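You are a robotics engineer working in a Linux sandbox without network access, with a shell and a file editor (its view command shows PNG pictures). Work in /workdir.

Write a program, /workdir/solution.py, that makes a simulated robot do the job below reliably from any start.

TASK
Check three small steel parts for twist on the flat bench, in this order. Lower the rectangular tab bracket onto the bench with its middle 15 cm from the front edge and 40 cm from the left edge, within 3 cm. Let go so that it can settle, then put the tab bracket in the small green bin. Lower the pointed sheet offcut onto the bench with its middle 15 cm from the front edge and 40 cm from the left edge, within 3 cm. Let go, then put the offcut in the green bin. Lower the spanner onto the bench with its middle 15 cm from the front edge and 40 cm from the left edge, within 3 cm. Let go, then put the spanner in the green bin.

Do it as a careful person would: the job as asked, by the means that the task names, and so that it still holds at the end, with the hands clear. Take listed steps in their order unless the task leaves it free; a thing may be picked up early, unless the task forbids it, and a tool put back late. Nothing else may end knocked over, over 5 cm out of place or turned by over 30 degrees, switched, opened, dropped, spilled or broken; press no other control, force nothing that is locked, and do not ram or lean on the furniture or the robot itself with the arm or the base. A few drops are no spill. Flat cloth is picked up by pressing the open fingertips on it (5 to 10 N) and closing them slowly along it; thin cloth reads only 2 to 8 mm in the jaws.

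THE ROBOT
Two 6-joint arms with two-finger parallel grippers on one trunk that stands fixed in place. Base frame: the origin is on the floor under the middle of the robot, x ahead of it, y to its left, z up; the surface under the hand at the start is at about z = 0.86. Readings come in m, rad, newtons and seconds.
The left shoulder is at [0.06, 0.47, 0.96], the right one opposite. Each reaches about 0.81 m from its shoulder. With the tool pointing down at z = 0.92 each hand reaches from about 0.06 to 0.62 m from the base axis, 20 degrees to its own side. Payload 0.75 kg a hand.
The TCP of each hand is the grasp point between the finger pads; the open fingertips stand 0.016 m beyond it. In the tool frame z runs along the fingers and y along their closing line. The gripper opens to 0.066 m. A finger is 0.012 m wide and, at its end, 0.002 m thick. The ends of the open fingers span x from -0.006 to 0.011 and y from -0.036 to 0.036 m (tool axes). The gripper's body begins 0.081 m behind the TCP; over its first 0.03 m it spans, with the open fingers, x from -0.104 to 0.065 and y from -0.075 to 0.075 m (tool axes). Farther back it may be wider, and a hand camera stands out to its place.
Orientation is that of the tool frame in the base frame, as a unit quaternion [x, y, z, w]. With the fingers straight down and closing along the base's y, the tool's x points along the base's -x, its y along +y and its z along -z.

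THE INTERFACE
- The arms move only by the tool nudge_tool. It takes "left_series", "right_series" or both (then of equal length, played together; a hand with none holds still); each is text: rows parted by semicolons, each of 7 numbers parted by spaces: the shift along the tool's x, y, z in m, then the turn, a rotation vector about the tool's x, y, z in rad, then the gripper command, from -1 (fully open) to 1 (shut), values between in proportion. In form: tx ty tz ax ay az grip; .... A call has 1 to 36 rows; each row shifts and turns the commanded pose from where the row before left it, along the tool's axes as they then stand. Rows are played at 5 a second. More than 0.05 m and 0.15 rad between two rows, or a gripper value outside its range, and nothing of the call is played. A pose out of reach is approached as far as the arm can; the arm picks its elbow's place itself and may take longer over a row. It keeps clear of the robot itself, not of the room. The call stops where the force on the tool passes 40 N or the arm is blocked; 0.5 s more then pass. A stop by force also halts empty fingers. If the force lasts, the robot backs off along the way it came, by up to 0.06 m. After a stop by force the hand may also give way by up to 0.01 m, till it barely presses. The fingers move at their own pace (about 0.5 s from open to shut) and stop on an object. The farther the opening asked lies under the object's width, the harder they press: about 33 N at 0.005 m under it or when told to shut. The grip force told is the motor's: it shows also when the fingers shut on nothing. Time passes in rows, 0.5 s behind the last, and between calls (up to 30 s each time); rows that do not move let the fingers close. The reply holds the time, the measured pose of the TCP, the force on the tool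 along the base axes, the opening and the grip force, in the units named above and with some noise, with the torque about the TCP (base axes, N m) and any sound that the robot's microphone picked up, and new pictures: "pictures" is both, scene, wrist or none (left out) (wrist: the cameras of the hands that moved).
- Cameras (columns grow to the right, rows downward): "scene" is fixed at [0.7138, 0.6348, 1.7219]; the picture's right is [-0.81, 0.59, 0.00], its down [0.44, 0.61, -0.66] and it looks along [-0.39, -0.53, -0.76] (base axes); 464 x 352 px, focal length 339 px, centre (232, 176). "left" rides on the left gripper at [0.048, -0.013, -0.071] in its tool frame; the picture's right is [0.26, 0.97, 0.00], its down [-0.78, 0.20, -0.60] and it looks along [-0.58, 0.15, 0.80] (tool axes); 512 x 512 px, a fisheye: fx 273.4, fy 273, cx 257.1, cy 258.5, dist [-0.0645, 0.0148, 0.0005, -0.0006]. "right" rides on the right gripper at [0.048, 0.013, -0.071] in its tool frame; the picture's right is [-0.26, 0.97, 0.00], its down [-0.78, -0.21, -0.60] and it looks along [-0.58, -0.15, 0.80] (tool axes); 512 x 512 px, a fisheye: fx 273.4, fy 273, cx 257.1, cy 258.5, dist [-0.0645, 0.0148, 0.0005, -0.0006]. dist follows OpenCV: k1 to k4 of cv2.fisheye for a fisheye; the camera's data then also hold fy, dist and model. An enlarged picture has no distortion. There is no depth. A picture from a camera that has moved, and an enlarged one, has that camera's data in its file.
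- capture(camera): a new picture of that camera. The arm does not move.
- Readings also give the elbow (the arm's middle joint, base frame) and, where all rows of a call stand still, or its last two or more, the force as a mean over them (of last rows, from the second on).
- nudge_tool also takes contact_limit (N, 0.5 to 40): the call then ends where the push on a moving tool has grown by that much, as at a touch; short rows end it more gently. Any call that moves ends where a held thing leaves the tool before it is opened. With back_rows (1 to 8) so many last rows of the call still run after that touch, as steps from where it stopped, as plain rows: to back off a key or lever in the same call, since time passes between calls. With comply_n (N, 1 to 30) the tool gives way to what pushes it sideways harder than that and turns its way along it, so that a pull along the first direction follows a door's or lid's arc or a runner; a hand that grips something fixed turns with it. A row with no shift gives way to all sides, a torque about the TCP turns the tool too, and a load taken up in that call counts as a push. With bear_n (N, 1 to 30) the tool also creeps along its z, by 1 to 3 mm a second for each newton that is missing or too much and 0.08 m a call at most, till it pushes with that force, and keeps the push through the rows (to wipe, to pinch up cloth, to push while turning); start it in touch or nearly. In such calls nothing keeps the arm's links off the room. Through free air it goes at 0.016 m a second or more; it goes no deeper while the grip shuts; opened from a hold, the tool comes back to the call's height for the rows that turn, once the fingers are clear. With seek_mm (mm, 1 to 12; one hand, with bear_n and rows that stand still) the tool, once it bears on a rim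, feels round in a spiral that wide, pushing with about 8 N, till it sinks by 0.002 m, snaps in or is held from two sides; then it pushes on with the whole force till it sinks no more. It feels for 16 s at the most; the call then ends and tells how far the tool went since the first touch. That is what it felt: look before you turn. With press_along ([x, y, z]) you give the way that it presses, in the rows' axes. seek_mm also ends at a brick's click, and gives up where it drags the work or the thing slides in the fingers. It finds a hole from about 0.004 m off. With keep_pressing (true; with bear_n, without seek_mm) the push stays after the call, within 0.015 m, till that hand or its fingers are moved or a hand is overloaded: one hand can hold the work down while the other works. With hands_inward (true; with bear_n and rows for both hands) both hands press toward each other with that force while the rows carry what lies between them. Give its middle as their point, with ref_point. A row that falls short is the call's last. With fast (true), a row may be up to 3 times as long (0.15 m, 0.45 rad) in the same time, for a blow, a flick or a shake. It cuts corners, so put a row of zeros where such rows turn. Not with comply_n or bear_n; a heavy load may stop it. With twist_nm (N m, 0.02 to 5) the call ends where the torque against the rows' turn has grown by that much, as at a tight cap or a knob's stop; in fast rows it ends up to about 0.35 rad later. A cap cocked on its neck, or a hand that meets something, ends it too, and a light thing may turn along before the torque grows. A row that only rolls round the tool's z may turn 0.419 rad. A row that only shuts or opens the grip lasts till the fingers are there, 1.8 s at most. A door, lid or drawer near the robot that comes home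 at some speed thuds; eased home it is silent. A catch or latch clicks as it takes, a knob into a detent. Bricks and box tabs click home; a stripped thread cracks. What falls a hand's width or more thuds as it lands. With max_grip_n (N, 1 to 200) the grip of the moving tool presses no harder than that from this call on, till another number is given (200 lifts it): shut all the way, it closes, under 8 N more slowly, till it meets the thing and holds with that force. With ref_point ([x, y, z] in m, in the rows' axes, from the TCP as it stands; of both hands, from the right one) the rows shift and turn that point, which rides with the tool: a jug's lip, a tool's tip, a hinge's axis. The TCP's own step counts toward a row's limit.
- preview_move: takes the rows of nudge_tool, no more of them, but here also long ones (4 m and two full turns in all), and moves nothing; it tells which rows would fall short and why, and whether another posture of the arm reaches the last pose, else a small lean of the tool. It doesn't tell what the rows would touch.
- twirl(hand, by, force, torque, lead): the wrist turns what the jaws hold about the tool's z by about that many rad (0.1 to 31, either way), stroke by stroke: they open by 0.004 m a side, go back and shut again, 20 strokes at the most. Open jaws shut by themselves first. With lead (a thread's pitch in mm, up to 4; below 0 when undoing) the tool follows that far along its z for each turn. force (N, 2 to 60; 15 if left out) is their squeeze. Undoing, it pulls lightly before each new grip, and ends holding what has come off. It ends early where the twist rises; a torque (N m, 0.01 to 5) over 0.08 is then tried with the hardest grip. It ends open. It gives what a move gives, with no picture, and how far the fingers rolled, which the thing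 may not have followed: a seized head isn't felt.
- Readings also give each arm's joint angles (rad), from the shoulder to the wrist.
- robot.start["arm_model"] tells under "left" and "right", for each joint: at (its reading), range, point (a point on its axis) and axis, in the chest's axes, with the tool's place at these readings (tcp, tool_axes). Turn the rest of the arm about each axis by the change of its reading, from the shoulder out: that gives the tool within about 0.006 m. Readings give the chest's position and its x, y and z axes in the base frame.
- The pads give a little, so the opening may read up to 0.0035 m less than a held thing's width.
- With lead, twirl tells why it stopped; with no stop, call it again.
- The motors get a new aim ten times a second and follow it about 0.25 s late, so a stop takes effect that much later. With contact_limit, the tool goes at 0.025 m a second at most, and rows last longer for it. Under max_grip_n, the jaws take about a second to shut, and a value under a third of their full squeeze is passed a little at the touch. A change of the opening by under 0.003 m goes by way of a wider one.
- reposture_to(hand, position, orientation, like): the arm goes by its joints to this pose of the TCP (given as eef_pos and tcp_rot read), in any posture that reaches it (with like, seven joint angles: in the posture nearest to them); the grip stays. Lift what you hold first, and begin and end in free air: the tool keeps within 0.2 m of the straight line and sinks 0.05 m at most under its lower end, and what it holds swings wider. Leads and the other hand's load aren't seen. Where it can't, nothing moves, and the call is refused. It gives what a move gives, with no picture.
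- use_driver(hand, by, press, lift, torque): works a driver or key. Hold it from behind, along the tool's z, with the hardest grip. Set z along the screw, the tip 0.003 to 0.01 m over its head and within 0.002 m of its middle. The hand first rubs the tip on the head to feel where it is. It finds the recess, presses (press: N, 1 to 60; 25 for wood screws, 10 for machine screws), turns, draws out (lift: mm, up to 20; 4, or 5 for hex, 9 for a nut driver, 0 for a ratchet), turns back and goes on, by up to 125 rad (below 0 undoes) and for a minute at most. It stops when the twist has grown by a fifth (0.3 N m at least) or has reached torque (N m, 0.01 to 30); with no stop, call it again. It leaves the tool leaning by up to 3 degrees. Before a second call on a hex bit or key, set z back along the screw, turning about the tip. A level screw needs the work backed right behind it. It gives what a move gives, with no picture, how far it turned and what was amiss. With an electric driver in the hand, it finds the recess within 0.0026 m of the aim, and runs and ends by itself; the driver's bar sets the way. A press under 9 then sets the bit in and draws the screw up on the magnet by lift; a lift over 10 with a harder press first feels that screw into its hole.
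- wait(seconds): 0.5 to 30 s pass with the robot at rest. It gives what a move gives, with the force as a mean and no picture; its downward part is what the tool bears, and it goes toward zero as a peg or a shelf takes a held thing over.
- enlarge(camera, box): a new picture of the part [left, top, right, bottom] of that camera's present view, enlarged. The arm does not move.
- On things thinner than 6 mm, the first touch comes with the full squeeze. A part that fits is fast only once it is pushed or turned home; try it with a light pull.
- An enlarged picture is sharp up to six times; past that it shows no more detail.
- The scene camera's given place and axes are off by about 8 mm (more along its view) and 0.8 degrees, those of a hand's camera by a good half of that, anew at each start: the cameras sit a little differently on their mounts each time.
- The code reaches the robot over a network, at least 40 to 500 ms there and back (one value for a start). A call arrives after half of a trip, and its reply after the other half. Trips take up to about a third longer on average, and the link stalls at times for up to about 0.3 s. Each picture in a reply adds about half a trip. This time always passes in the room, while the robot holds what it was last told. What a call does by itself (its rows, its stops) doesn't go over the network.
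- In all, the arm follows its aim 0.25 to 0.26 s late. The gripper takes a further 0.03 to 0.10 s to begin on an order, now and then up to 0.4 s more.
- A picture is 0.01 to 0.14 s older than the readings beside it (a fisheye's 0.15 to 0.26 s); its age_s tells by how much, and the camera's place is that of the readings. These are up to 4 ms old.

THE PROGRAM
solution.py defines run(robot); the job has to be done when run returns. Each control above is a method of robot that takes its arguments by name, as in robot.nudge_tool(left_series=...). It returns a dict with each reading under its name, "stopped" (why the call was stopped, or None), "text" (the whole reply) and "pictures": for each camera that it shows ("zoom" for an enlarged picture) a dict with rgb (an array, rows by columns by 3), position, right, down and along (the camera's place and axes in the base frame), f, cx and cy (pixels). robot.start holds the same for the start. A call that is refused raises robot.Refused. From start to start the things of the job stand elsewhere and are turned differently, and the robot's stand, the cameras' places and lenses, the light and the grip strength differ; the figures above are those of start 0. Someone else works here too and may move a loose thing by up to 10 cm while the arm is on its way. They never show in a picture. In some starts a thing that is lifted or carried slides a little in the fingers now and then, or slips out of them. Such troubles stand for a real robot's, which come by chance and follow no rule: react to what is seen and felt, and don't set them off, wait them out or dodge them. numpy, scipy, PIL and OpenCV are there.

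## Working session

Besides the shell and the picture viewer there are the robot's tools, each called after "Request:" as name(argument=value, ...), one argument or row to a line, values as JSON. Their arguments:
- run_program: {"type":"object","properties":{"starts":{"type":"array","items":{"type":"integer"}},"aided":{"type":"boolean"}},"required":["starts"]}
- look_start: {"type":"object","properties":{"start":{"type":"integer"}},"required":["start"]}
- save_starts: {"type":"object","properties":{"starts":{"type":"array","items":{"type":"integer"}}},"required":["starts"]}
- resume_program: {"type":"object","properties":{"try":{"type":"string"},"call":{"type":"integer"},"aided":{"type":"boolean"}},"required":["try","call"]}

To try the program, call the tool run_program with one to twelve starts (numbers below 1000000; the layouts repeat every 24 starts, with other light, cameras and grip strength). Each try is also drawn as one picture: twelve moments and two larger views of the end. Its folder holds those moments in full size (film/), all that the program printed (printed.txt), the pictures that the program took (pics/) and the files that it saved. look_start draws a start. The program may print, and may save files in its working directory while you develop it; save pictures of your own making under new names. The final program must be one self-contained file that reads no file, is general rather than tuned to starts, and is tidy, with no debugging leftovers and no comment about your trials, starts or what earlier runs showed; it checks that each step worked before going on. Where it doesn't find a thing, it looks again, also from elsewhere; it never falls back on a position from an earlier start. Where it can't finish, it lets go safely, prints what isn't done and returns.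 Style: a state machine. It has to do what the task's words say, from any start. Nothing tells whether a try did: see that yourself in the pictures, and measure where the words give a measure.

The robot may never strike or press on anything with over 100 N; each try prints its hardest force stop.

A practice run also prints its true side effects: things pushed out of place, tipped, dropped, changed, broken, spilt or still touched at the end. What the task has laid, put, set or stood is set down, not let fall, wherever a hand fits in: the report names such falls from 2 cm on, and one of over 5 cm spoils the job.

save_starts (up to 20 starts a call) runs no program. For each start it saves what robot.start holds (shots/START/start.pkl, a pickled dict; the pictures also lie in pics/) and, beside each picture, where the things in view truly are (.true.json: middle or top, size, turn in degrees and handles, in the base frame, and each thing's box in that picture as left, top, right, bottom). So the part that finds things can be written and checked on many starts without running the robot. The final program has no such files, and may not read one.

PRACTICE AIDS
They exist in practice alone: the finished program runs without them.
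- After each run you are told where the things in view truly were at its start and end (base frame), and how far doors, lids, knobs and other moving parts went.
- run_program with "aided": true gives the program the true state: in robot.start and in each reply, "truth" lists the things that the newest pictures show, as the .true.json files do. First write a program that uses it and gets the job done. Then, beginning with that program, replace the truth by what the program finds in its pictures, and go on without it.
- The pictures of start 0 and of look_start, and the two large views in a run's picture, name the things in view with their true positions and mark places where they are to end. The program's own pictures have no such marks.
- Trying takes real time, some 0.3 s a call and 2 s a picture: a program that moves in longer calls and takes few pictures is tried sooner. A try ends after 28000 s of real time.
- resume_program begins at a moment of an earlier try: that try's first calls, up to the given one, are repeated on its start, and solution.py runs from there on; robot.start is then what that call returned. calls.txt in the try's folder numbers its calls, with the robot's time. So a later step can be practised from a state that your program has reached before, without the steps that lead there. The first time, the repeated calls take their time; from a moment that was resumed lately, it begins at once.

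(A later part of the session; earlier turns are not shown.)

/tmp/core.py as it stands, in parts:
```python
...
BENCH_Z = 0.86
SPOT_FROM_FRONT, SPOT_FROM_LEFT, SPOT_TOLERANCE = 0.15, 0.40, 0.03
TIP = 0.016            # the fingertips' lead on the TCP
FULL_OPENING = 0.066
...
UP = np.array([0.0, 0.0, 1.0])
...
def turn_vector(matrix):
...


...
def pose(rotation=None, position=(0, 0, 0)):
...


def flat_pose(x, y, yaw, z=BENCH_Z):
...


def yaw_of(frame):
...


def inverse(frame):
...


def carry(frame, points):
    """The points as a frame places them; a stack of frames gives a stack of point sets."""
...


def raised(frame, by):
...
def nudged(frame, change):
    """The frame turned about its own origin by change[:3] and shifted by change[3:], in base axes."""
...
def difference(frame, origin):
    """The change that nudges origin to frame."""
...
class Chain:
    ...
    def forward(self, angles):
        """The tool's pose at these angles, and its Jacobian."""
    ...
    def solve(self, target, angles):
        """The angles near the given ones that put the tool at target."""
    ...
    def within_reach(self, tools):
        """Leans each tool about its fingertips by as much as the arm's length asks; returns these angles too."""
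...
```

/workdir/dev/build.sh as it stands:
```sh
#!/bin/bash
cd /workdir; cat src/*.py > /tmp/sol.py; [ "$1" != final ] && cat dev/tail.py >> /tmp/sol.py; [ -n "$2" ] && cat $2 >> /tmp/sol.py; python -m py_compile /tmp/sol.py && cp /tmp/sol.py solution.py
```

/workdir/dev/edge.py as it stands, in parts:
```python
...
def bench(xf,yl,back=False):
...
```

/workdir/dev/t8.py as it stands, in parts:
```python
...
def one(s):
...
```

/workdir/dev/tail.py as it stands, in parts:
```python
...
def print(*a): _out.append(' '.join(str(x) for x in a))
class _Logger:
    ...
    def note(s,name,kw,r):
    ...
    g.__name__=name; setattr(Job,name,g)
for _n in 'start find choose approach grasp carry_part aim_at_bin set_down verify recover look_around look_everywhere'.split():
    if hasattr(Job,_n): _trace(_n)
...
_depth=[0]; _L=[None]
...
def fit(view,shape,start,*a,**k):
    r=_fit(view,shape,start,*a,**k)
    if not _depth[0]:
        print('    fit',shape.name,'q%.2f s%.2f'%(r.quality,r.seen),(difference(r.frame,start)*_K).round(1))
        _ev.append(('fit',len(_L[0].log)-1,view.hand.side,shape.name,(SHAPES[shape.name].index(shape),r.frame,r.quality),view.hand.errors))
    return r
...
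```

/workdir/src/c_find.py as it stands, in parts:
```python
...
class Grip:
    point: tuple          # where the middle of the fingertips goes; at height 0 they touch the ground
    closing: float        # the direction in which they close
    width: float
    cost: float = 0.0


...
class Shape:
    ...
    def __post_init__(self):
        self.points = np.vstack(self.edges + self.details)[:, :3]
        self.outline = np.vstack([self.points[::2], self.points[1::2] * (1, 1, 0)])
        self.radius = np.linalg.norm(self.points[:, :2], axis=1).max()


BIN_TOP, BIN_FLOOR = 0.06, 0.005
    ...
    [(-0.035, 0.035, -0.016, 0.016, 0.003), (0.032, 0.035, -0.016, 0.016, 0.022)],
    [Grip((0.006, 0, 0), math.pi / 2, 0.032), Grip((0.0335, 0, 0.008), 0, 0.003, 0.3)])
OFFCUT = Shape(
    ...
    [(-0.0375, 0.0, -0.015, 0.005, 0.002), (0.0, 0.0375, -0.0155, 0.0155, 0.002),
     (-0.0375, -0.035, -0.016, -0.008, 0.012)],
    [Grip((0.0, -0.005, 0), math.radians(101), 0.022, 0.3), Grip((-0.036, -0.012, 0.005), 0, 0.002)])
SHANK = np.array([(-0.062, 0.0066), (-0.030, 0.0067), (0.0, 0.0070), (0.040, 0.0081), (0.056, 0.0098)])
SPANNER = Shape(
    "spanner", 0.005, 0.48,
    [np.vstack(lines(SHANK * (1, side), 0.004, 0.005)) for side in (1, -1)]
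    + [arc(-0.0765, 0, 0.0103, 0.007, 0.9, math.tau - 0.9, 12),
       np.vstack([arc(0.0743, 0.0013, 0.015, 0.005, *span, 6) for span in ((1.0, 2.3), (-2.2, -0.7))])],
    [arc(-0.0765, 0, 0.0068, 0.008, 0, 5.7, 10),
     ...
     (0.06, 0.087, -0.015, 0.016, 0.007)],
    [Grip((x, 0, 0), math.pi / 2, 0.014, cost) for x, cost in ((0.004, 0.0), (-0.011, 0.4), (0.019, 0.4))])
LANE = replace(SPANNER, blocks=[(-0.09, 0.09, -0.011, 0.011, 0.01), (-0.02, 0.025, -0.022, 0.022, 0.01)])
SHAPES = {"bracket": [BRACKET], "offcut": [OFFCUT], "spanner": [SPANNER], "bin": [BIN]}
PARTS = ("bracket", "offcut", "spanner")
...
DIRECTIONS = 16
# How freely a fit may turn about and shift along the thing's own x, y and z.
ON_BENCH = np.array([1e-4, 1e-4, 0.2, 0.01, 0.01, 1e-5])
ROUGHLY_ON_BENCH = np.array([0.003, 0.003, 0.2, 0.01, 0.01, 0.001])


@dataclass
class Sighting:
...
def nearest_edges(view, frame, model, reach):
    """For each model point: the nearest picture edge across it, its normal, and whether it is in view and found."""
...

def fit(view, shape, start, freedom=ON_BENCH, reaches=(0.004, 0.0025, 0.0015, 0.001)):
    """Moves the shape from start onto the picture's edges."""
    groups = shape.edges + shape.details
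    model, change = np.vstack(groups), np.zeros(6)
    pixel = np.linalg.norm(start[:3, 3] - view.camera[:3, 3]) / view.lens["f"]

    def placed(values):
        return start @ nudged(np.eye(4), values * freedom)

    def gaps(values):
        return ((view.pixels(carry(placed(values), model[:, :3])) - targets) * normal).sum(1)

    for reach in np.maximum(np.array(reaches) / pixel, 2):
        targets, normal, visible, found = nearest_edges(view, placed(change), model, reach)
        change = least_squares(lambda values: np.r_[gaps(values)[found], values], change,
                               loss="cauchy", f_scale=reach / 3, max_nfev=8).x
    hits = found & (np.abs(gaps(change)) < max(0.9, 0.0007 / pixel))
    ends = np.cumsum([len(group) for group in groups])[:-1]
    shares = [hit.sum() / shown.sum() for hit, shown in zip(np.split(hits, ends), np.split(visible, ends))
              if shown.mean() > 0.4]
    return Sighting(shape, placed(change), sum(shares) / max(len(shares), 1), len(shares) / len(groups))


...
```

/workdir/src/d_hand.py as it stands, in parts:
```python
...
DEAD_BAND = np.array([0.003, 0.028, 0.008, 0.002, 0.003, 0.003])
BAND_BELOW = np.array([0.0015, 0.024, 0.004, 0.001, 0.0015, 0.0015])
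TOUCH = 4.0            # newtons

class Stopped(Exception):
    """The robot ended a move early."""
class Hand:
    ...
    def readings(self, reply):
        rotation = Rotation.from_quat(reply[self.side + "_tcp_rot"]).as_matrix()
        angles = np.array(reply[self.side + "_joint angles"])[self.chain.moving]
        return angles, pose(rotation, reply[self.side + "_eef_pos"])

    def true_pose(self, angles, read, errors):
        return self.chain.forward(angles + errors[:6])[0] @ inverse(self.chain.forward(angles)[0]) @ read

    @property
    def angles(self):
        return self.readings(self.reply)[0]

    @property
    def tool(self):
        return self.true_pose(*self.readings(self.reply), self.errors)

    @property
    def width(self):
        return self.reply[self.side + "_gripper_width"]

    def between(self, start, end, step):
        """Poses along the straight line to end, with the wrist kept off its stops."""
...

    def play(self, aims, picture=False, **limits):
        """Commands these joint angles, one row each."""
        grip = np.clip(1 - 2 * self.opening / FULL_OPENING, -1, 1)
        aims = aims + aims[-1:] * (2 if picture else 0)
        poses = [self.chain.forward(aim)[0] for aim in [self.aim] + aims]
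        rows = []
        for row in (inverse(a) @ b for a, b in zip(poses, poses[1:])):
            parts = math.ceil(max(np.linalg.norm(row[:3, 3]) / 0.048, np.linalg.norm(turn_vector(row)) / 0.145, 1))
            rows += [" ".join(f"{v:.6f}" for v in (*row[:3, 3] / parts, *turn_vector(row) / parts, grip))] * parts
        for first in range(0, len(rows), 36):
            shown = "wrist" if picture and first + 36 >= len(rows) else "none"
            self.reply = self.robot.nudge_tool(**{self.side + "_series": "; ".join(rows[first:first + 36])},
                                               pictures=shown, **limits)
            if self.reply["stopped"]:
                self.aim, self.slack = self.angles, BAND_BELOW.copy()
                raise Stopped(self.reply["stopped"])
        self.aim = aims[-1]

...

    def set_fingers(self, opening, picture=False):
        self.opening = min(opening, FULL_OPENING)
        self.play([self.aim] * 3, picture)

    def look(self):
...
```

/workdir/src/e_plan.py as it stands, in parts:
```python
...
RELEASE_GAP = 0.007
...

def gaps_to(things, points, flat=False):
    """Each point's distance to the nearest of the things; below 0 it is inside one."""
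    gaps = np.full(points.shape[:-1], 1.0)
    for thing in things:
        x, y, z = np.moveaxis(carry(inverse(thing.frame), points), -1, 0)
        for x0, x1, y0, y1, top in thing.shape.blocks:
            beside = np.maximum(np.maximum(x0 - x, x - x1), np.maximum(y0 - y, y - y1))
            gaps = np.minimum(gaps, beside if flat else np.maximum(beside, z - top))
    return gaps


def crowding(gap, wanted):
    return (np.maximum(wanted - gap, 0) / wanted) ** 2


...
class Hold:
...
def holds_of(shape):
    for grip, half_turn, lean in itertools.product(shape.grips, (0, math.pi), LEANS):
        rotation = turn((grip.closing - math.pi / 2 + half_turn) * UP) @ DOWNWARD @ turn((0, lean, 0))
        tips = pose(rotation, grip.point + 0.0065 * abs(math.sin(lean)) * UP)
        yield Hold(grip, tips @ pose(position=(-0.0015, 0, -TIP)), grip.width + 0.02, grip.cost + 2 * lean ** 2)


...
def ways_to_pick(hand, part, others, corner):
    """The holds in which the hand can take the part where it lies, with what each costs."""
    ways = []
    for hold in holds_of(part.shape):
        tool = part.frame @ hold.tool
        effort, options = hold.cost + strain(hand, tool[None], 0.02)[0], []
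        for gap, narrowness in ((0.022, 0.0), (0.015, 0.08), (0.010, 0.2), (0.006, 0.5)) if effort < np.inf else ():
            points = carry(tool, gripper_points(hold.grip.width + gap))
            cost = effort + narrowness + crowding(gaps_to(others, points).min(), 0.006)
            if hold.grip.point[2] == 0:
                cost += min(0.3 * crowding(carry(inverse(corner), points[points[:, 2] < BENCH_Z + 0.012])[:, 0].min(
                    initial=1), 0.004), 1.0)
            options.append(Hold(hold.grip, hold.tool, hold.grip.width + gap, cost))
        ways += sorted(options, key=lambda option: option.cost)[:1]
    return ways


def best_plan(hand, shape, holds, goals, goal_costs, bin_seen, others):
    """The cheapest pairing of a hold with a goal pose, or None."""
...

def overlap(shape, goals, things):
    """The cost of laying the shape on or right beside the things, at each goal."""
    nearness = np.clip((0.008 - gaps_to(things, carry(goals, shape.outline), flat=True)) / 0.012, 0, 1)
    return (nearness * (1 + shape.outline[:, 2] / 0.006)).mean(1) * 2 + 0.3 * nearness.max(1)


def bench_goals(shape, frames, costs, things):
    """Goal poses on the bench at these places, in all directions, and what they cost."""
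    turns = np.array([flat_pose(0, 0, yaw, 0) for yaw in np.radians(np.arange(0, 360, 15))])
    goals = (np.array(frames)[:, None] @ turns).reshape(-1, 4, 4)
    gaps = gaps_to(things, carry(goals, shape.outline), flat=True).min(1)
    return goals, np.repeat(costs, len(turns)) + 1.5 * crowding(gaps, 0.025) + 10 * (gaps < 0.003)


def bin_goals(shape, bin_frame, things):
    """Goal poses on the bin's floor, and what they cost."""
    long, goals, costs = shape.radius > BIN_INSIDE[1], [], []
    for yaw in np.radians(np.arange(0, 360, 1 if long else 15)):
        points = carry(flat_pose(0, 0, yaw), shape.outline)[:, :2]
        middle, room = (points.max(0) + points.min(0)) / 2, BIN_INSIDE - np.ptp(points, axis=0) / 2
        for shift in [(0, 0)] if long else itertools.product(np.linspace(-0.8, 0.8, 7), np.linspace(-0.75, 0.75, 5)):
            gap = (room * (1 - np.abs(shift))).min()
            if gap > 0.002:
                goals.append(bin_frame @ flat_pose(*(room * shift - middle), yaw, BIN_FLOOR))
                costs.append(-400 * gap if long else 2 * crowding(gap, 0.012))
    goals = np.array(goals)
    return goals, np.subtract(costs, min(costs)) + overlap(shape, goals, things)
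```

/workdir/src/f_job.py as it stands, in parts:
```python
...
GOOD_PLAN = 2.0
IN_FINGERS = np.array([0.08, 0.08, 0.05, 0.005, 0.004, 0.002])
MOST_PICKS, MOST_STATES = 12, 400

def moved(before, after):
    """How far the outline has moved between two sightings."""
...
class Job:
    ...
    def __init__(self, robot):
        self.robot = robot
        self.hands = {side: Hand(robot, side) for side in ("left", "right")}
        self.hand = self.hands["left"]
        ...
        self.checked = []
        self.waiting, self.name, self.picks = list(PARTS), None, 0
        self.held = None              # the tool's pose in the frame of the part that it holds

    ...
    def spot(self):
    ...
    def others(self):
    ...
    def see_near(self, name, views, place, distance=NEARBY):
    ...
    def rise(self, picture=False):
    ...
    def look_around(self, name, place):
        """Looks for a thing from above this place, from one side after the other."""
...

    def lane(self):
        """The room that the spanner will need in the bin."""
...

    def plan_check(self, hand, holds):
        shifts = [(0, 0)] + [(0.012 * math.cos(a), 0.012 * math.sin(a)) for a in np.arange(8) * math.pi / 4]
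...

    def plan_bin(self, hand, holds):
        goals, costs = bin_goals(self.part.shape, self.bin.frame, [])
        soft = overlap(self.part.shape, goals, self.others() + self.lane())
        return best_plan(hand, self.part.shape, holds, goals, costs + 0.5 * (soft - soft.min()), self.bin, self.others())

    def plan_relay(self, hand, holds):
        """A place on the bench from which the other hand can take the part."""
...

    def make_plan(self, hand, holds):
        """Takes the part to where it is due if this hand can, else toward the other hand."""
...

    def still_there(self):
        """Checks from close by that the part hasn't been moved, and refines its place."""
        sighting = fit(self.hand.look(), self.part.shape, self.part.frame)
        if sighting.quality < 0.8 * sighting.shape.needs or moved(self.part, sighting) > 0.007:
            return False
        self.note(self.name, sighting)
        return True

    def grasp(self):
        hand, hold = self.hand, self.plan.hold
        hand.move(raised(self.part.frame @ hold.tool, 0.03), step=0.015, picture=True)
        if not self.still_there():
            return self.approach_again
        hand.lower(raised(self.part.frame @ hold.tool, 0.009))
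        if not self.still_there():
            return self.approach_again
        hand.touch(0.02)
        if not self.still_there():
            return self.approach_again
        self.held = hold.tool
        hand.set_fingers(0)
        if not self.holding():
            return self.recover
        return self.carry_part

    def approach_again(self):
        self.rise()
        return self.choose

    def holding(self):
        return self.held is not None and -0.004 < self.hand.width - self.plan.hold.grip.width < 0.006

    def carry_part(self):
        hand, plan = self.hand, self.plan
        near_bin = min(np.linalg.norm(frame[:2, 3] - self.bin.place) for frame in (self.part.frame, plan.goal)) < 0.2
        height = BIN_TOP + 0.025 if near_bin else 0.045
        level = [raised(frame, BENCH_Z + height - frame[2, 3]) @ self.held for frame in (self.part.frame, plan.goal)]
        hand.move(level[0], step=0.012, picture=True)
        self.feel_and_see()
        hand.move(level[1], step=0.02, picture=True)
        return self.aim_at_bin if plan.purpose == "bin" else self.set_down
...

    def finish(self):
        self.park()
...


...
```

View /workdir/view/a.png

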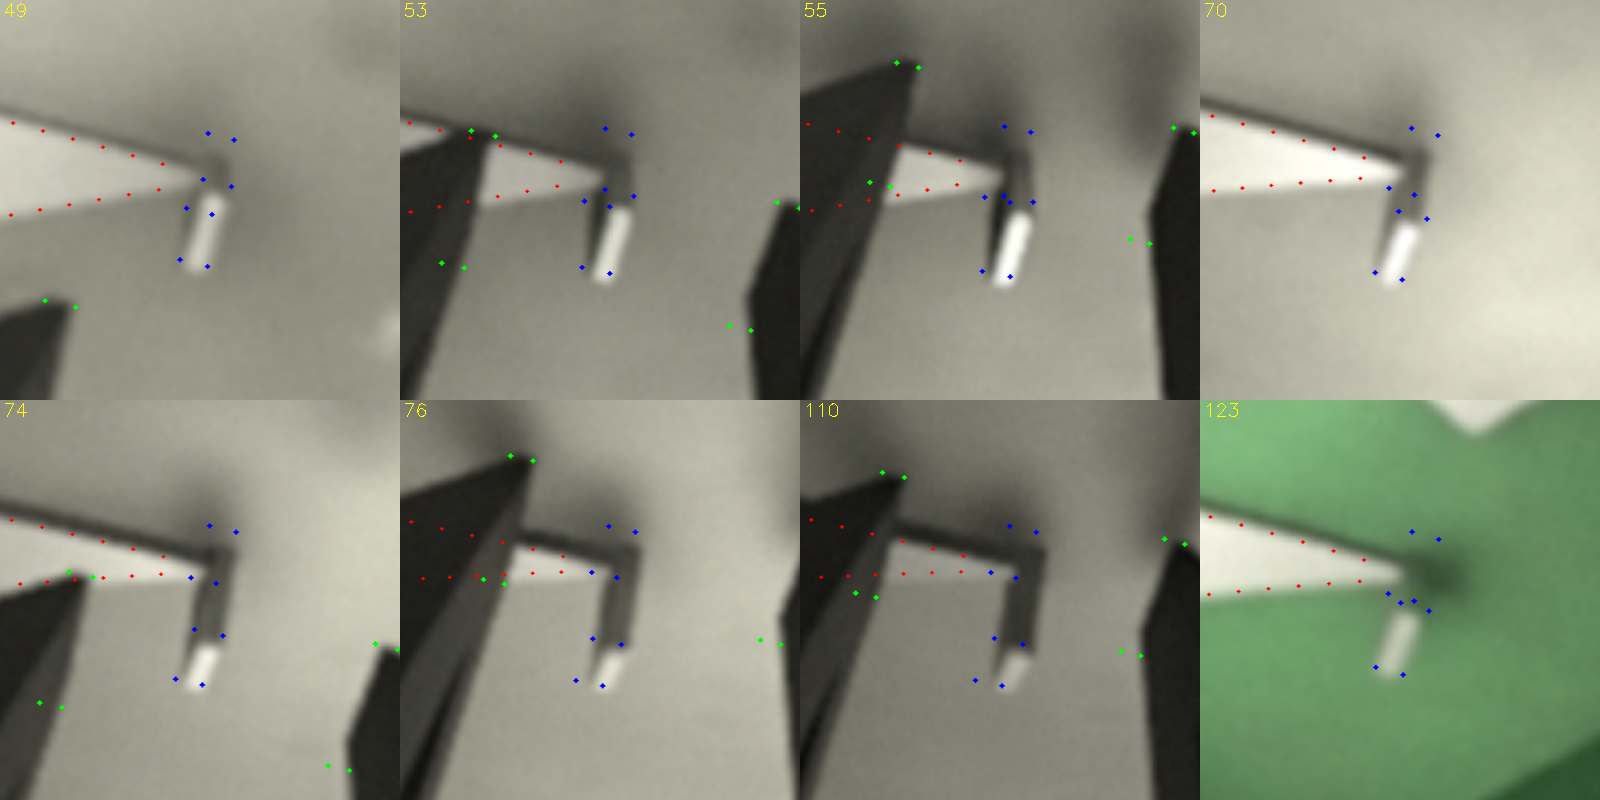

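```bash
cd /workdir && cat > solution.py <<'E'
import numpy as np
from scipy.spatial.transform import Rotation
def run(robot):
    r=robot.start
    def show(tag,r): print(tag,'t',r['time'],r['left_eef_pos'],r['left_contact_force'],r['left_gripper_width'],r['left_joint angles'],r['stopped'])
    show('start',r)
    g=1 if r['left_grip_force']>5 else 1-2*r['left_gripper_width']/0.066
    down=Rotation.from_quat(r['left_tcp_rot']).inv().apply([0,0,-1])
    for k in range(4):
        r=robot.nudge_tool(left_series='; '.join(['0 0 0 0 0 0 %.3f'%g]*5),bear_n=2,press_along=[round(float(x),4) for x in down],pictures='none'); show('bear',r)
    print(r['text'][-400:])
    r=robot.nudge_tool(left_series='; '.join(['0 0 0 0 0 0 %.3f'%g]*3),pictures='none'); show('still',r)
    g=-0.18 if g==1 else 1
    r=robot.nudge_tool(left_series='; '.join(['0 0 0 0 0 0 %.3f'%g]*3),pictures='none'); show('fingers',r)
E
```

```text
(no output)
```

Request:
resume_program(
  try="010_start1",
  call=44,
)

```text
start 1: the program ran to its end; ended at 135 s after 6 calls; force stops 0; side effects: green bin is still touched; picture: runs/011_start1/film.png
truly, at the start (base frame, m): steel tab bracket middle [0.337, 0.334, 0.871], turned -90.0 degrees; steel work bench middle [0.65, -0.6, 0.43], turned -90.0 degrees; small green bin middle [0.417, -0.07, 0.89], turned -86.0 degrees; steel offcut middle [0.348, 0.11, 0.866], turned -90.0 degrees; spanner middle [0.303, 0.484, 0.864], turned -90.0 degrees; steel cross member middle [0.698, 0.51, 0.879], turned -2.0 degrees
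truly, at the end (base frame, m): steel tab bracket middle [0.415, -0.042, 0.876], turned 94.0 degrees; steel work bench middle [0.65, -0.6, 0.43], turned -90.0 degrees; small green bin middle [0.417, -0.07, 0.89], turned -87.0 degrees; steel offcut middle [0.348, 0.11, 0.866], turned -90.0 degrees; spanner middle [0.303, 0.484, 0.864], turned -90.0 degrees; steel cross member middle [0.598, -0.165, 0.879], turned -88.0 degrees; steel cross member middle [0.818, -0.17, 0.879], turned -92.0 degrees
start t 123.8 [0.4147, -0.0348, 0.8921] [4.2, -5.2, 5.0] 0.0308 [0.929, 0.953, 0.0, 0.609, 0.093, 1.391, -0.618] None
bear t 125.5 [0.4149, -0.0345, 0.8825] [3.5, -5.3, 4.2] 0.0308 [0.929, 0.96, 0.0, 0.63, 0.093, 1.368, -0.616] None
bear t 127.3 [0.4154, -0.0358, 0.8803] [-2.4, 2.7, 6.9] 0.0308 [0.929, 0.958, 0.0, 0.642, 0.096, 1.349, -0.62] None
bear t 129.0 [0.4154, -0.0358, 0.8803] [0.1, -1.1, 7.8] 0.0308 [0.929, 0.958, 0.0, 0.642, 0.096, 1.349, -0.62] None
bear t 130.8 [0.4152, -0.0357, 0.8803] [-6.0, 9.3, 0.7] 0.0308 [0.929, 0.958, 0.0, 0.641, 0.096, 1.351, -0.62] None
ht_mean force: [-0.06, 0.01, -0.19]
right_torque: [-0.02, 0.02, -0.02]
right_gripper_width: 0.0661
right_grip_force: 0.0
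right_joint angles: [-0.002, -0.335, 0.0, 1.585, 0.002, 1.901, -0.003]
right_elbow: [0.0171, -0.4699, 1.2629]
left joints allow a turn about the tool's z of: [2.443, -3.665]
chest position: [-0.0001, 0.0001, 0.9599]
chest axes: [[1.0, 0.0, 0.0], [0.0, 1.0, 0.0], [0.0, 0.0, 1.0]]
still t 132.1 [0.415, -0.0353, 0.8803] [-5.4, 8.3, 2.0] 0.0308 [0.929, 0.958, 0.0, 0.641, 0.096, 1.353, -0.62] None
fingers t 134.5 [0.4149, -0.0354, 0.8803] [2.4, -2.4, 1.4] 0.0388 [0.929, 0.958, 0.0, 0.641, 0.096, 1.353, -0.62] None
```

Request:
resume_program(
  try="010_start1",
  call=13,
)

```text
start 1: the program ran to its end; ended at 63 s after 6 calls; force stops 0; side effects: bracket is still touched; picture: runs/012_start1/film.png
truly, at the start (base frame, m): steel tab bracket middle [0.337, 0.334, 0.871], turned -90.0 degrees; steel work bench middle [0.65, -0.6, 0.43], turned -90.0 degrees; small green bin middle [0.417, -0.07, 0.89], turned -86.0 degrees; steel offcut middle [0.348, 0.11, 0.866], turned -90.0 degrees; spanner middle [0.303, 0.484, 0.864], turned -90.0 degrees; steel cross member middle [0.698, 0.51, 0.879], turned -2.0 degrees
truly, at the end (base frame, m): steel tab bracket middle [0.337, 0.334, 0.871], turned -90.0 degrees; steel work bench middle [0.65, -0.6, 0.43], turned -90.0 degrees; small green bin middle [0.417, -0.07, 0.89], turned -86.0 degrees; steel offcut middle [0.348, 0.11, 0.866], turned -90.0 degrees; spanner middle [0.303, 0.484, 0.864], turned -90.0 degrees; steel cross member middle [0.698, 0.51, 0.879], turned -2.0 degrees
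start t 52.7 [0.337, 0.328, 0.8856] [1.1, -1.4, 6.5] 0.054 [0.492, 0.033, 0.0, 2.15, -0.035, 0.977, -1.108] None
bear t 54.6 [0.3369, 0.3281, 0.8823] [2.3, -2.2, 7.1] 0.054 [0.492, 0.04, 0.0, 2.155, -0.035, 0.963, -1.108] None
bear t 56.3 [0.3377, 0.3277, 0.8785] [2.1, -1.1, 6.7] 0.054 [0.49, 0.049, 0.0, 2.159, -0.035, 0.951, -1.108] None
bear t 58.0 [0.3375, 0.3279, 0.8759] [1.9, -0.7, 8.8] 0.054 [0.49, 0.054, 0.0, 2.164, -0.035, 0.941, -1.108] None
bear t 59.8 [0.3376, 0.328, 0.8758] [0.7, -0.5, 7.4] 0.054 [0.49, 0.054, 0.0, 2.164, -0.035, 0.941, -1.108] None
 force: [0.04, 0.14, 0.24]
right_torque: [0.01, 0.0, -0.01]
right_gripper_width: 0.0661
right_grip_force: 0.0
right_joint angles: [-0.002, -0.335, 0.0, 1.585, 0.002, 1.901, -0.003]
right_elbow: [0.0169, -0.4699, 1.2632]
left joints allow a turn about the tool's z of: [1.92, -4.014]
chest position: [-0.0002, -0.0, 0.9599]
chest axes: [[1.0, 0.0, 0.0001], [0.0, 1.0, 0.0001], [-0.0001, -0.0001, 1.0]]
still t 61.1 [0.3376, 0.328, 0.8758] [0.5, -0.5, 7.7] 0.054 [0.49, 0.054, 0.0, 2.164, -0.035, 0.941, -1.108] None
fingers t 62.6 [0.3382, 0.328, 0.8759] [-0.9, 1.0, 9.2] 0.0312 [0.49, 0.054, 0.0, 2.164, -0.037, 0.937, -1.107] None
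```

```bash
cd /workdir && python - <<'E'
p='src/d_hand.py'; s=open(p).read()
s=s.replace('TOUCH = 4.0            # newtons','TOUCH = 3.0            # newtons')
a=s.index('    def play('); b=s.index('    def set_fingers')
s=s[:a]+'''    def play(self, aims, picture=False, **options):
        """Commands these joint angles, one row each."""
        grip = np.clip(1 - 2 * self.opening / FULL_OPENING, -1, 1)
        aims = aims + aims[-1:] * (2 if picture else 0)
        poses = [self.chain.forward(aim)[0] for aim in [self.aim] + aims]
        rows = []
        for row in (inverse(a) @ b for a, b in zip(poses, poses[1:])):
            parts = math.ceil(max(np.linalg.norm(row[:3, 3]) / 0.048, np.linalg.norm(turn_vector(row)) / 0.145, 1))
            rows += [" ".join(f"{v:.6f}" for v in (*row[:3, 3] / parts, *turn_vector(row) / parts, grip))] * parts
        for first in range(0, len(rows), 36):
            shown = "wrist" if picture and first + 36 >= len(rows) else "none"
            self.reply = self.robot.nudge_tool(**{self.side + "_series": "; ".join(rows[first:first + 36])},
                                               pictures=shown, **options)
            if self.reply["stopped"]:
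                self.aim, self.slack = self.angles, BAND_BELOW.copy()
                raise Stopped(self.reply["stopped"])
        self.aim = aims[-1]

    def move(self, target, step=0.03, picture=False):
        """Goes from where the tool truly is to target, leading each joint by its dead band."""
        start = angles = self.chain.solve(self.tool, self.angles + self.errors[:6])
        lead, aims, before = np.zeros(6), [], self.angles
        for waypoint in self.chain.within_reach(np.array(self.between(self.tool, target, step)))[0]:
            following = self.chain.solve(waypoint, angles)
            change, angles = following - angles, following
            lead = np.where(change > 0.001, DEAD_BAND - self.slack, np.where(change < -0.001, -self.slack, lead))
            aims.append(self.aim + angles - start + lead)
        taken_up = aims[-1] - self.aim
        self.play(aims, picture)
        self.slack = np.clip(self.slack + taken_up - (self.angles - before), 0, DEAD_BAND)

    def lower(self, target, longest=0.02):
        """Steers down to the height of target in ever shorter steps, unless it is borne up on the way."""
        held_up = 0.0
        for _ in range(20):
            height = self.tips[2] - carry(target, (0, 0, TIP))[2]
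            if height < 0.002 or held_up > 0.009:
                break
            step, before = min(height, max(0.005, min(longest, 0.5 * height))), self.tips[2]
            self.move(raised(target, height - step), step=0.008)
            progress = before - self.tips[2]
            held_up = held_up + step - progress if progress < 0.35 * step else 0.0

    def touch(self, depth):
        """Sinks straight down with a light push, by about depth at most; returns True once it is borne up."""
        lowest, resting = self.tips[2] - depth, 0
        for _ in range(15):
            height, angles = self.tips[2], self.angles
            self.play([self.aim] * 5, bear_n=TOUCH, press_along=[float(-v) for v in self.tool[2, :3]])
            self.aim = self.aim + self.angles - angles
            resting = resting + 1 if height - self.tips[2] < 0.0005 else 0
            if resting == 2 or self.tips[2] < lowest:
                break
        return resting == 2

'''+s[b:]
s=s.replace('''    @property
    def width(self):''','''    @property
    def tips(self):
        return carry(self.tool, (0, 0, TIP))

    @property
    def width(self):''')
open(p,'w').write(s)

p='src/c_find.py'; s=open(p).read()
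s=s.replace('''    point: tuple          # where the middle of the fingertips goes; at height 0 they touch the ground
    closing: float        # the direction in which they close
    width: float
    cost: float = 0.0
''','''    point: tuple          # the middle of what the fingers take
    closing: float        # the direction in which they close
    width: float
    landing: float = 0.0  # the height of what the fingertips come down on
    cost: float = 0.0
''')
s=s.replace('''        self.radius =''','''        self.footprint = np.array([(x, y, 0) for x0, x1, y0, y1, _ in self.blocks for x, y in itertools.product(
            *(np.linspace(a, b, 2 + int((b - a) / 0.009)) for a, b in ((x0, x1), (y0, y1))))])
        self.radius =''')
s=s.replace('''[Grip((0.006, 0, 0), math.pi / 2, 0.032), Grip((0.0335, 0, 0.008), 0, 0.003, 0.3)])''','''[Grip((0.0335, 0, 0.012), 0, 0.003, 0.003), Grip((0.006, 0, 0.002), math.pi / 2, 0.032, cost=0.3)])''')
s=s.replace('''(-0.0375, -0.035, -0.016, -0.008, 0.012)],
    [Grip((0.0, -0.005, 0), math.radians(101), 0.022, 0.3), Grip((-0.036, -0.012, 0.005), 0, 0.002)])''','''(-0.038, -0.036, -0.0135, -0.0075, 0.012)],
    [Grip((-0.037, -0.0105, 0.007), 0, 0.002, 0.002), Grip((0.0, -0.005, 0.001), math.radians(101), 0.018, cost=0.8)])''')
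s=s.replace('''[Grip((x, 0, 0), math.pi / 2, 0.014, cost) for''','''[Grip((x, 0, 0.003), math.pi / 2, 0.014, cost=cost) for''')
s=s.replace('''LANE = replace(SPANNER, blocks=[(-0.09, 0.09, -0.011, 0.011, 0.01), (-0.02, 0.025, -0.022, 0.022, 0.01)])
''','')
s=s.replace('''def fit(view, shape, start, freedom=ON_BENCH, reaches=(0.004, 0.0025, 0.0015, 0.001)):
    """Moves the shape from start onto the picture's edges."""
    groups = shape.edges + shape.details
    model, change = np.vstack(groups), np.zeros(6)
''','''def fit(view, shape, start, freedom=ON_BENCH, axes=None):
    """Moves the shape from start onto the picture's edges, along and about its own axes or the given ones."""
    groups, axes = shape.edges + shape.details, start if axes is None else axes
    model, change = np.vstack(groups), np.zeros(6)
''')
s=s.replace('''        return start @ nudged(np.eye(4), values * freedom)
''','''        return axes @ nudged(np.eye(4), values * freedom) @ inverse(axes) @ start
''')
s=s.replace('''    for reach in np.maximum(np.array(reaches) / pixel, 2):
        targets, normal, visible, found = nearest_edges(view, placed(change), model, reach)
        change = least_squares(lambda values: np.r_[gaps(values)[found], values], change,
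                               loss="cauchy", f_scale=reach / 3, max_nfev=8).x
''','''    def misfit(values):
        scaled = 3 * gaps(values)[found] / reach
        return np.r_[np.sign(scaled) * np.sqrt(np.log1p(scaled ** 2)) * reach / 3, values]

    for reach in np.maximum(np.array((0.004, 0.0025, 0.0015, 0.001)) / pixel, 2):
        targets, normal, visible, found = nearest_edges(view, placed(change), model, reach)
        change = least_squares(misfit, change, max_nfev=8).x
''')
s=s.replace('''# How freely a fit may turn about and shift along the thing's own x, y and z.''','''# How freely a fit may turn about and shift along x, y and z.''')
s=s.replace('''ROUGHLY_ON_BENCH = np.array([0.003, 0.003, 0.2, 0.01, 0.01, 0.001])
''','''ROUGHLY_ON_BENCH = np.array([0.003, 0.003, 0.2, 0.01, 0.01, 0.001])
IN_FINGERS = np.array([0.003, 0.03, 0.005, 0.003, 0.0005, 0.0005])
''')
open(p,'w').write(s)

p='src/e_plan.py'; s=open(p).read()
s=s.replace('''        tips = pose(rotation, grip.point + 0.0065 * abs(math.sin(lean)) * UP)
        yield Hold(grip, tips @ pose(position=(-0.0015, 0, -TIP)), grip.width + 0.02, grip.cost + 2 * lean ** 2)
''','''        depth = (grip.point[2] - grip.landing - 0.0065 * abs(math.sin(lean))) / math.cos(lean)
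        tool = pose(rotation, grip.point) @ pose(position=(-0.0015, 0, depth - TIP))
        yield Hold(grip, tool, grip.width + 0.02, grip.cost + 2 * lean ** 2)
''')
s=s.replace("if hold.grip.point[2] == 0:","if not hold.grip.landing:")
a=s.index('def gaps_to'); b=s.index('def crowding')
s=s[:a]+'''def gaps_beside(block, points):
    """Each point's level distance to the block; below 0 it is over or in it."""
    (x0, x1, y0, y1, _), x, y = block, points[..., 0], points[..., 1]
    return np.maximum(np.maximum(x0 - x, x - x1), np.maximum(y0 - y, y - y1))


def gaps_to(things, points):
    """Each point's distance to the nearest of the things; below 0 it is inside one."""
    gaps = np.full(points.shape[:-1], 1.0)
    for thing in things:
        local = carry(inverse(thing.frame), points)
        for block in thing.shape.blocks:
            gaps = np.minimum(gaps, np.maximum(gaps_beside(block, local), local[..., 2] - block[4]))
    return gaps


'''+s[b:]
a=s.index('def overlap'); b=s.index('def bench_goals')
s=s[:a]+'''def stacking(lower, upper, frames):
    """The cost of laying one shape on or right beside another, at these frames in the other's; tall spots cost most."""
    points = carry(frames, upper.footprint)
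    return sum(np.clip((0.008 - gaps_beside(block, points).min(1)) / 0.008, 0, 1) * 55 * block[4]
               for block in lower.blocks)


'''+s[b:]
s=s.replace("gaps = gaps_to(things, carry(goals, shape.outline), flat=True).min(1)","gaps = gaps_to(things, carry(goals, shape.footprint)).min(1)")
s=s.replace('''def bin_goals(shape, bin_frame, things):
    """Goal poses on the bin's floor, and what they cost."""''','''def bin_goals(shape, bin_frame, earlier, later):
    """Goal poses on the bin's floor, and what they cost beside the things that go in earlier and later."""''')
s=s.replace('''    goals = np.array(goals)
    return goals, np.subtract(costs, min(costs)) + overlap(shape, goals, things)
''','''    goals, piling = np.array(goals), np.zeros(len(goals))
    for thing in earlier:
        piling += stacking(thing.shape, shape, inverse(thing.frame) @ goals)
    for thing in later:
        piling += stacking(shape, thing.shape, np.linalg.inv(goals) @ thing.frame)
    return goals, np.subtract(costs, min(costs)) + piling - piling.min()
''')
open(p,'w').write(s)

p='src/f_job.py'; s=open(p).read()
s=s.replace('''IN_FINGERS = np.array([0.08, 0.08, 0.05, 0.005, 0.004, 0.002])
''','')
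s=s.replace("self.held = None              # the tool's pose in the frame of the part that it holds","self.held = None              # the part's pose in the tool frame, while it is in the fingers")
a=s.index('    def lane('); b=s.index('    def plan_check')
s=s[:a]+'''    def room_to_keep(self):
        """Where the parts that are still waiting would best lie in the bin."""
        kept = []
        for shape in (SHAPES[name][0] for name in reversed(self.waiting)):
            goals, costs = bin_goals(shape, self.bin.frame, self.others(), kept)
            for hand in self.hands.values():
                plan = best_plan(hand, shape, list(holds_of(shape)), goals, costs, self.bin, [])
                if plan and plan.cost < GOOD_PLAN:
                    kept.append(Sighting(shape, plan.goal, 1, 1))
                    break
        return kept

'''+s[b:]
a=s.index('    def plan_bin('); b=s.index('    def plan_relay')
s=s[:a]+'''    def plan_bin(self, hand, holds):
        goals, costs = bin_goals(self.part.shape, self.bin.frame, self.others(), self.room_to_keep())
        return best_plan(hand, self.part.shape, holds, goals, costs, self.bin, self.others())

'''+s[b:]
a=s.index('    def still_there('); b=s.index('    def finish')
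s=s[:a]+'''    def still_there(self):
        """Checks from close by that the part hasn't been moved, and refines its place."""
        sighting = fit(self.hand.look(), self.part.shape, self.part.frame)
        if sighting.quality < 0.8 * sighting.shape.needs or moved(self.part, sighting) > 0.007:
            return False
        self.note(self.name, sighting)
        return True

    def grasp(self):
        hand, hold = self.hand, self.plan.hold
        hand.move(raised(self.part.frame @ hold.tool, 0.035), step=0.015, picture=True)
        if not self.still_there():
            return self.approach_again
        hand.lower(raised(self.part.frame @ hold.tool, 0.008))
        if not (self.still_there() and hand.touch(0.02) and self.still_there()):
            return self.approach_again
        off = carry(inverse(hand.tool) @ self.part.frame, hold.grip.point) - carry(inverse(hold.tool), hold.grip.point)
        print("   off", (off * 1e3).round(1))
        if np.any(np.abs(off) > (0.004, (hold.opening - hold.grip.width) / 2, 0.008)):
            return self.approach_again
        self.held = inverse(hold.tool)
        hand.set_fingers(0)
        if not hold.grip.width - 0.005 < hand.width < hold.grip.width + 0.006:
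            return self.let_go
        return self.lift

    def approach_again(self):
        self.rise()
        return self.choose

    def hanging(self, tool, height):
        """The tool's pose, moved up or down until the held part's lowest point is at this height over the bench."""
        for _ in range(3):
            leaning = self.hand.chain.within_reach(tool[None])[0][0]
            tool = raised(tool, BENCH_Z + height - carry(leaning @ self.held, self.part.shape.outline)[:, 2].min())
        return tool

    def over_goal(self, height):
        """The tool's pose with the held part at this height over its goal."""
        goal, tool = self.plan.goal, self.plan.goal @ self.plan.hold.tool
        part = tool @ self.held
        tool = goal @ inverse(flat_pose(*part[:2, 3], yaw_of(part))) @ tool
        return self.hanging(tool, goal[2, 3] - BENCH_Z + height)

    def check_hold(self):
        """Measures how the part sits in the fingers; returns False if it is no longer there."""
        view, shape = self.hand.look(), self.part.shape
        fingertips = view.tool @ pose(position=(0, 0, TIP))
        sighting = fit(view, shape, view.tool @ self.held, IN_FINGERS, fingertips)
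        seen = sighting.quality > 0.8 * shape.needs
        if seen:
            self.held = inverse(view.tool) @ sighting.frame
        tips = pose(position=(0, 0, TIP))
        print("   in hand", round(sighting.quality, 2), round(sighting.seen, 2), self.hand.width,
              (difference(inverse(fingertips) @ sighting.frame @ self.plan.hold.tool @ tips, np.eye(4)) * [57, 57, 57, 1e3, 1e3, 1e3]).round(1))
        return seen or self.hand.width > 0.0007

    def carrying_height(self):
        way = np.linspace(self.hand.tips[:2], self.plan.goal[:2, 3], 10)
        return BIN_TOP + 0.02 if np.linalg.norm(way - self.bin.place, axis=1).min() < 0.21 else 0.04

    def lift(self):
        self.hand.move(self.hanging(self.hand.tool, self.carrying_height()), step=0.012, picture=True)
        return self.carry_over if self.check_hold() else self.let_go

    def carry_over(self):
        self.hand.move(self.hanging(self.over_goal(0), self.carrying_height()), step=0.02, picture=True)
        if not self.check_hold():
            return self.let_go
        return self.aim_at_bin if self.plan.purpose == "bin" else self.set_down

    def aim_at_bin(self):
        hand, before = self.hand, self.bin
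        if not (self.see_near("bin", [hand.look()], before.place) or self.look_around("bin", before.place)):
            print("the green bin is no longer to be seen")
            return self.let_go
        if moved(before, self.bin) > 0.012:
            self.plan = self.make_plan(hand, [self.plan.hold])
            return self.lift if self.plan else self.let_go
        self.plan.goal = self.bin.frame @ inverse(before.frame) @ self.plan.goal
        entry = self.over_goal(BIN_TOP - BIN_FLOOR + 0.008)
        hand.lower(entry)
        for _ in range(3):
            miss = hand.tips - carry(entry, (0, 0, TIP))
            if np.linalg.norm(miss[:2]) < 0.0018:
                break
            hand.move(raised(entry, miss[2] - 0.0015))
        return self.set_down

    def set_down(self):
        hand, plan = self.hand, self.plan
        hand.lower(self.over_goal(0.008), longest=0.012)
        touched = hand.touch(0.03)
        held = self.check_hold()
        print("   set down", touched, (difference(hand.tool @ self.held, plan.goal) * [57, 57, 57, 1e3, 1e3, 1e3]).round(1))
        if not held:
            return self.let_go
        hand.set_fingers(plan.hold.grip.width + (RELEASE_GAP if plan.purpose == "bin" else 0.012))
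        self.held = None
        self.note(self.name, replace(self.part, frame=plan.goal))
        self.rise(picture=True)
        return self.verify

    def verify(self):
        place = self.plan.goal[:2, 3]
        if not (self.see_near(self.name, [self.hand.look()], place, 0.05) or self.look_around(self.name, place)):
            return self.find
        if self.plan.purpose == "check":
            off = np.linalg.norm(self.part.place - self.spot[:2, 3])
            if off < 0.75 * SPOT_TOLERANCE:
                self.robot.wait(seconds=1.5)
                self.checked.append(self.name)
                print(f"the {self.name} lies {1000 * off:.0f} mm from the check spot")
        return self.judge

    def let_go(self):
        """Opens the fingers after a failed grasp or a slip."""
        self.note(self.name, replace(self.part, frame=flat_pose(*(self.hand.tool @ self.held)[:2, 3], 0)))
        self.held = None
        self.hand.set_fingers(self.plan.hold.opening)
        return self.find

    def recover(self):
        if self.name is None:
            return self.start
        if self.held is None:
            return self.find
        return self.lift if self.check_hold() else self.let_go

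'''+s[b:]
open(p,'w').write(s)
p='dev/tail.py'; s=open(p).read()
s=s.replace("grasp carry_part aim_at_bin","grasp approach_again lift carry_over let_go aim_at_bin")
s=s.replace("    if not _depth[0]:\n        print(","    if not _depth[0]:\n        if len(a)<2: print(")
open(p,'w').write(s)
E
dev/build.sh && cd dev && time python t8.py
```

```text
 0 L0.699 | Lc g0 l0 0.0 Lr g0 l0 2.0 Rb g0 l0 0.3 | Lc g0 l0 0.0 Lr g0 l0 2.0 Rb g0 l0 0.1 | Lc g0 l0 0.0 Lr g0 l0 2.1 Rb g0 l7 0.4 t4
 1 L0.647 | Lc g0 l0 0.0 Lb g0 l26 0.7 | Lc g0 l0 0.0 Lb g0 l13 0.5 | Lc g0 l0 1.0 Lb g0 l13 1.0 t1
 2 L0.629 | Lc g0 l0 0.0 Lb g0 l22 0.7 | Lc g0 l0 0.0 Lb g0 l7 0.4 | Lc g0 l0 0.0 Lb g0 l7 0.9 t1
 3 L0.646 | Lc g0 l0 0.0 Lb g0 l18 0.6 | Lc g0 l0 0.0 Lb g0 l13 0.5 | Lc g0 l0 0.0 Lb g0 l13 0.8 t1
 4 L0.655 | Lc g0 l0 0.0 Lb g1 l26 1.3 | Lc g0 l0 0.0 Lb g0 l26 1.0 | Lc g0 l0 0.0 Lb g0 l13 1.6 t1
 5 L0.580 | Lc g0 l0 0.1 Lb g0 l13 0.3 | Lc g0 l0 0.0 Lb g0 l7 0.2 | Lc g0 l0 0.1 Lb g0 l0 0.8 t1
 6 L0.552 | Lc g0 l0 0.0 Lb g0 l7 0.3 | Lc g0 l0 0.0 Lb g0 l0 0.1 | Lc g0 l0 0.0 Lb g0 l7 0.6 t1
 7 L0.649 | Lc g0 l0 0.0 Lb g0 l26 0.9 | Lc g0 l0 0.0 Lb g0 l13 0.6 | Lc g0 l0 0.0 Lb g0 l13 1.0 t1
 8 L0.610 | Lc g0 l0 0.0 Lb g0 l18 0.6 | Lc g0 l0 0.0 Lb g0 l0 0.4 | Lc g0 l0 0.0 Lb g0 l7 0.6 t1
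 9 L0.642 | Lc g0 l0 0.0 Lb g1 l18 0.7 | Lc g0 l0 0.0 Lb g0 l13 0.8 | Lc g0 l0 0.0 Lb g2 l18 1.8 t1
10 L0.650 | Lc g0 l0 0.0 Lb g0 l26 0.8 | Lc g0 l0 0.0 Lb g0 l18 0.7 | Lc g0 l0 0.0 Lb g0 l13 1.1 t1
11 L0.559 | Lc g0 l0 0.0 Lb g0 l7 0.3 | Lc g0 l0 0.0 Lb g0 l0 0.1 | Lc g0 l0 0.0 Lb g0 l7 0.6 t1
12 L0.619 | Lc g0 l0 0.0 Lb g1 l7 0.8 | Lc g0 l0 0.0 Lb g0 l22 0.5 | Lc g0 l0 0.1 Lb g0 l7 0.8 t1
13 L0.647 | Lc g0 l0 0.0 Lb g0 l18 0.7 | Lc g0 l0 0.0 Lb g0 l7 0.7 | Lc g0 l0 0.0 Lb g0 l13 1.0 t1
14 L0.576 | Lc g0 l0 0.0 Lb g0 l0 0.3 | Lc g0 l0 0.0 Lb g0 l7 0.1 | Lc g0 l0 0.0 Lb g0 l7 0.3 t1
15 L0.553 | Lc g0 l0 0.0 Lb g0 l13 0.3 | Lc g0 l0 0.0 Lb g0 l0 0.2 | Lc g0 l0 0.0 Lb g0 l7 0.6 t1
16 L0.625 | Lc g0 l0 0.0 Lb g1 l7 0.8 | Lc g0 l0 0.0 Lb g0 l22 0.5 | Lc g0 l0 0.0 Lb g0 l7 0.8 t1
17 L0.690 | Lc g0 l0 0.0 Lr g0 l0 2.0 Rb g0 l0 0.3 | Lc g0 l0 0.0 Lb g0 l22 1.6 | Lc g0 l0 0.0 Lr g0 l0 2.0 Rb g0 l0 0.1 t2
18 L0.660 | Lc g0 l0 0.0 Lb g0 l26 0.9 | Lc g0 l0 0.0 Lb g0 l18 0.7 | Lc g0 l0 0.0 Lb g0 l18 1.5 t1
19 L0.593 | Lc g0 l0 0.0 Lb g0 l7 0.4 | Lc g0 l0 0.0 Lb g0 l0 0.2 | Lc g0 l0 0.0 Lb g0 l7 0.9 t1
20 L0.643 | Lc g0 l0 0.1 Lb g0 l18 0.7 | Lc g0 l0 0.0 Lb g0 l7 0.8 | Lc g0 l0 0.1 Lb g0 l13 1.0 t1
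21 L0.582 | Lc g0 l0 0.0 Lb g0 l0 0.3 | Lc g0 l0 0.0 Lb g0 l7 0.1 | Lc g0 l0 0.1 Lb g0 l7 0.3 t1
22 L0.630 | Lc g0 l0 0.0 Lb g0 l18 0.5 | Lc g0 l0 0.0 Lb g0 l7 0.7 | Lc g0 l0 0.0 Lb g0 l7 1.0 t1
23 L0.695 | Lc g0 l0 0.0 Lr g0 l0 2.0 Rb g0 l7 0.2 | Lc g0 l0 0.0 Lb g0 l22 1.4 | Lc g0 l0 0.0 Lr g0 l0 2.0 Rb g0 l0 0.6 t3
real	0m16.203s
user	0m28.195s
sys	0m1.029s
```

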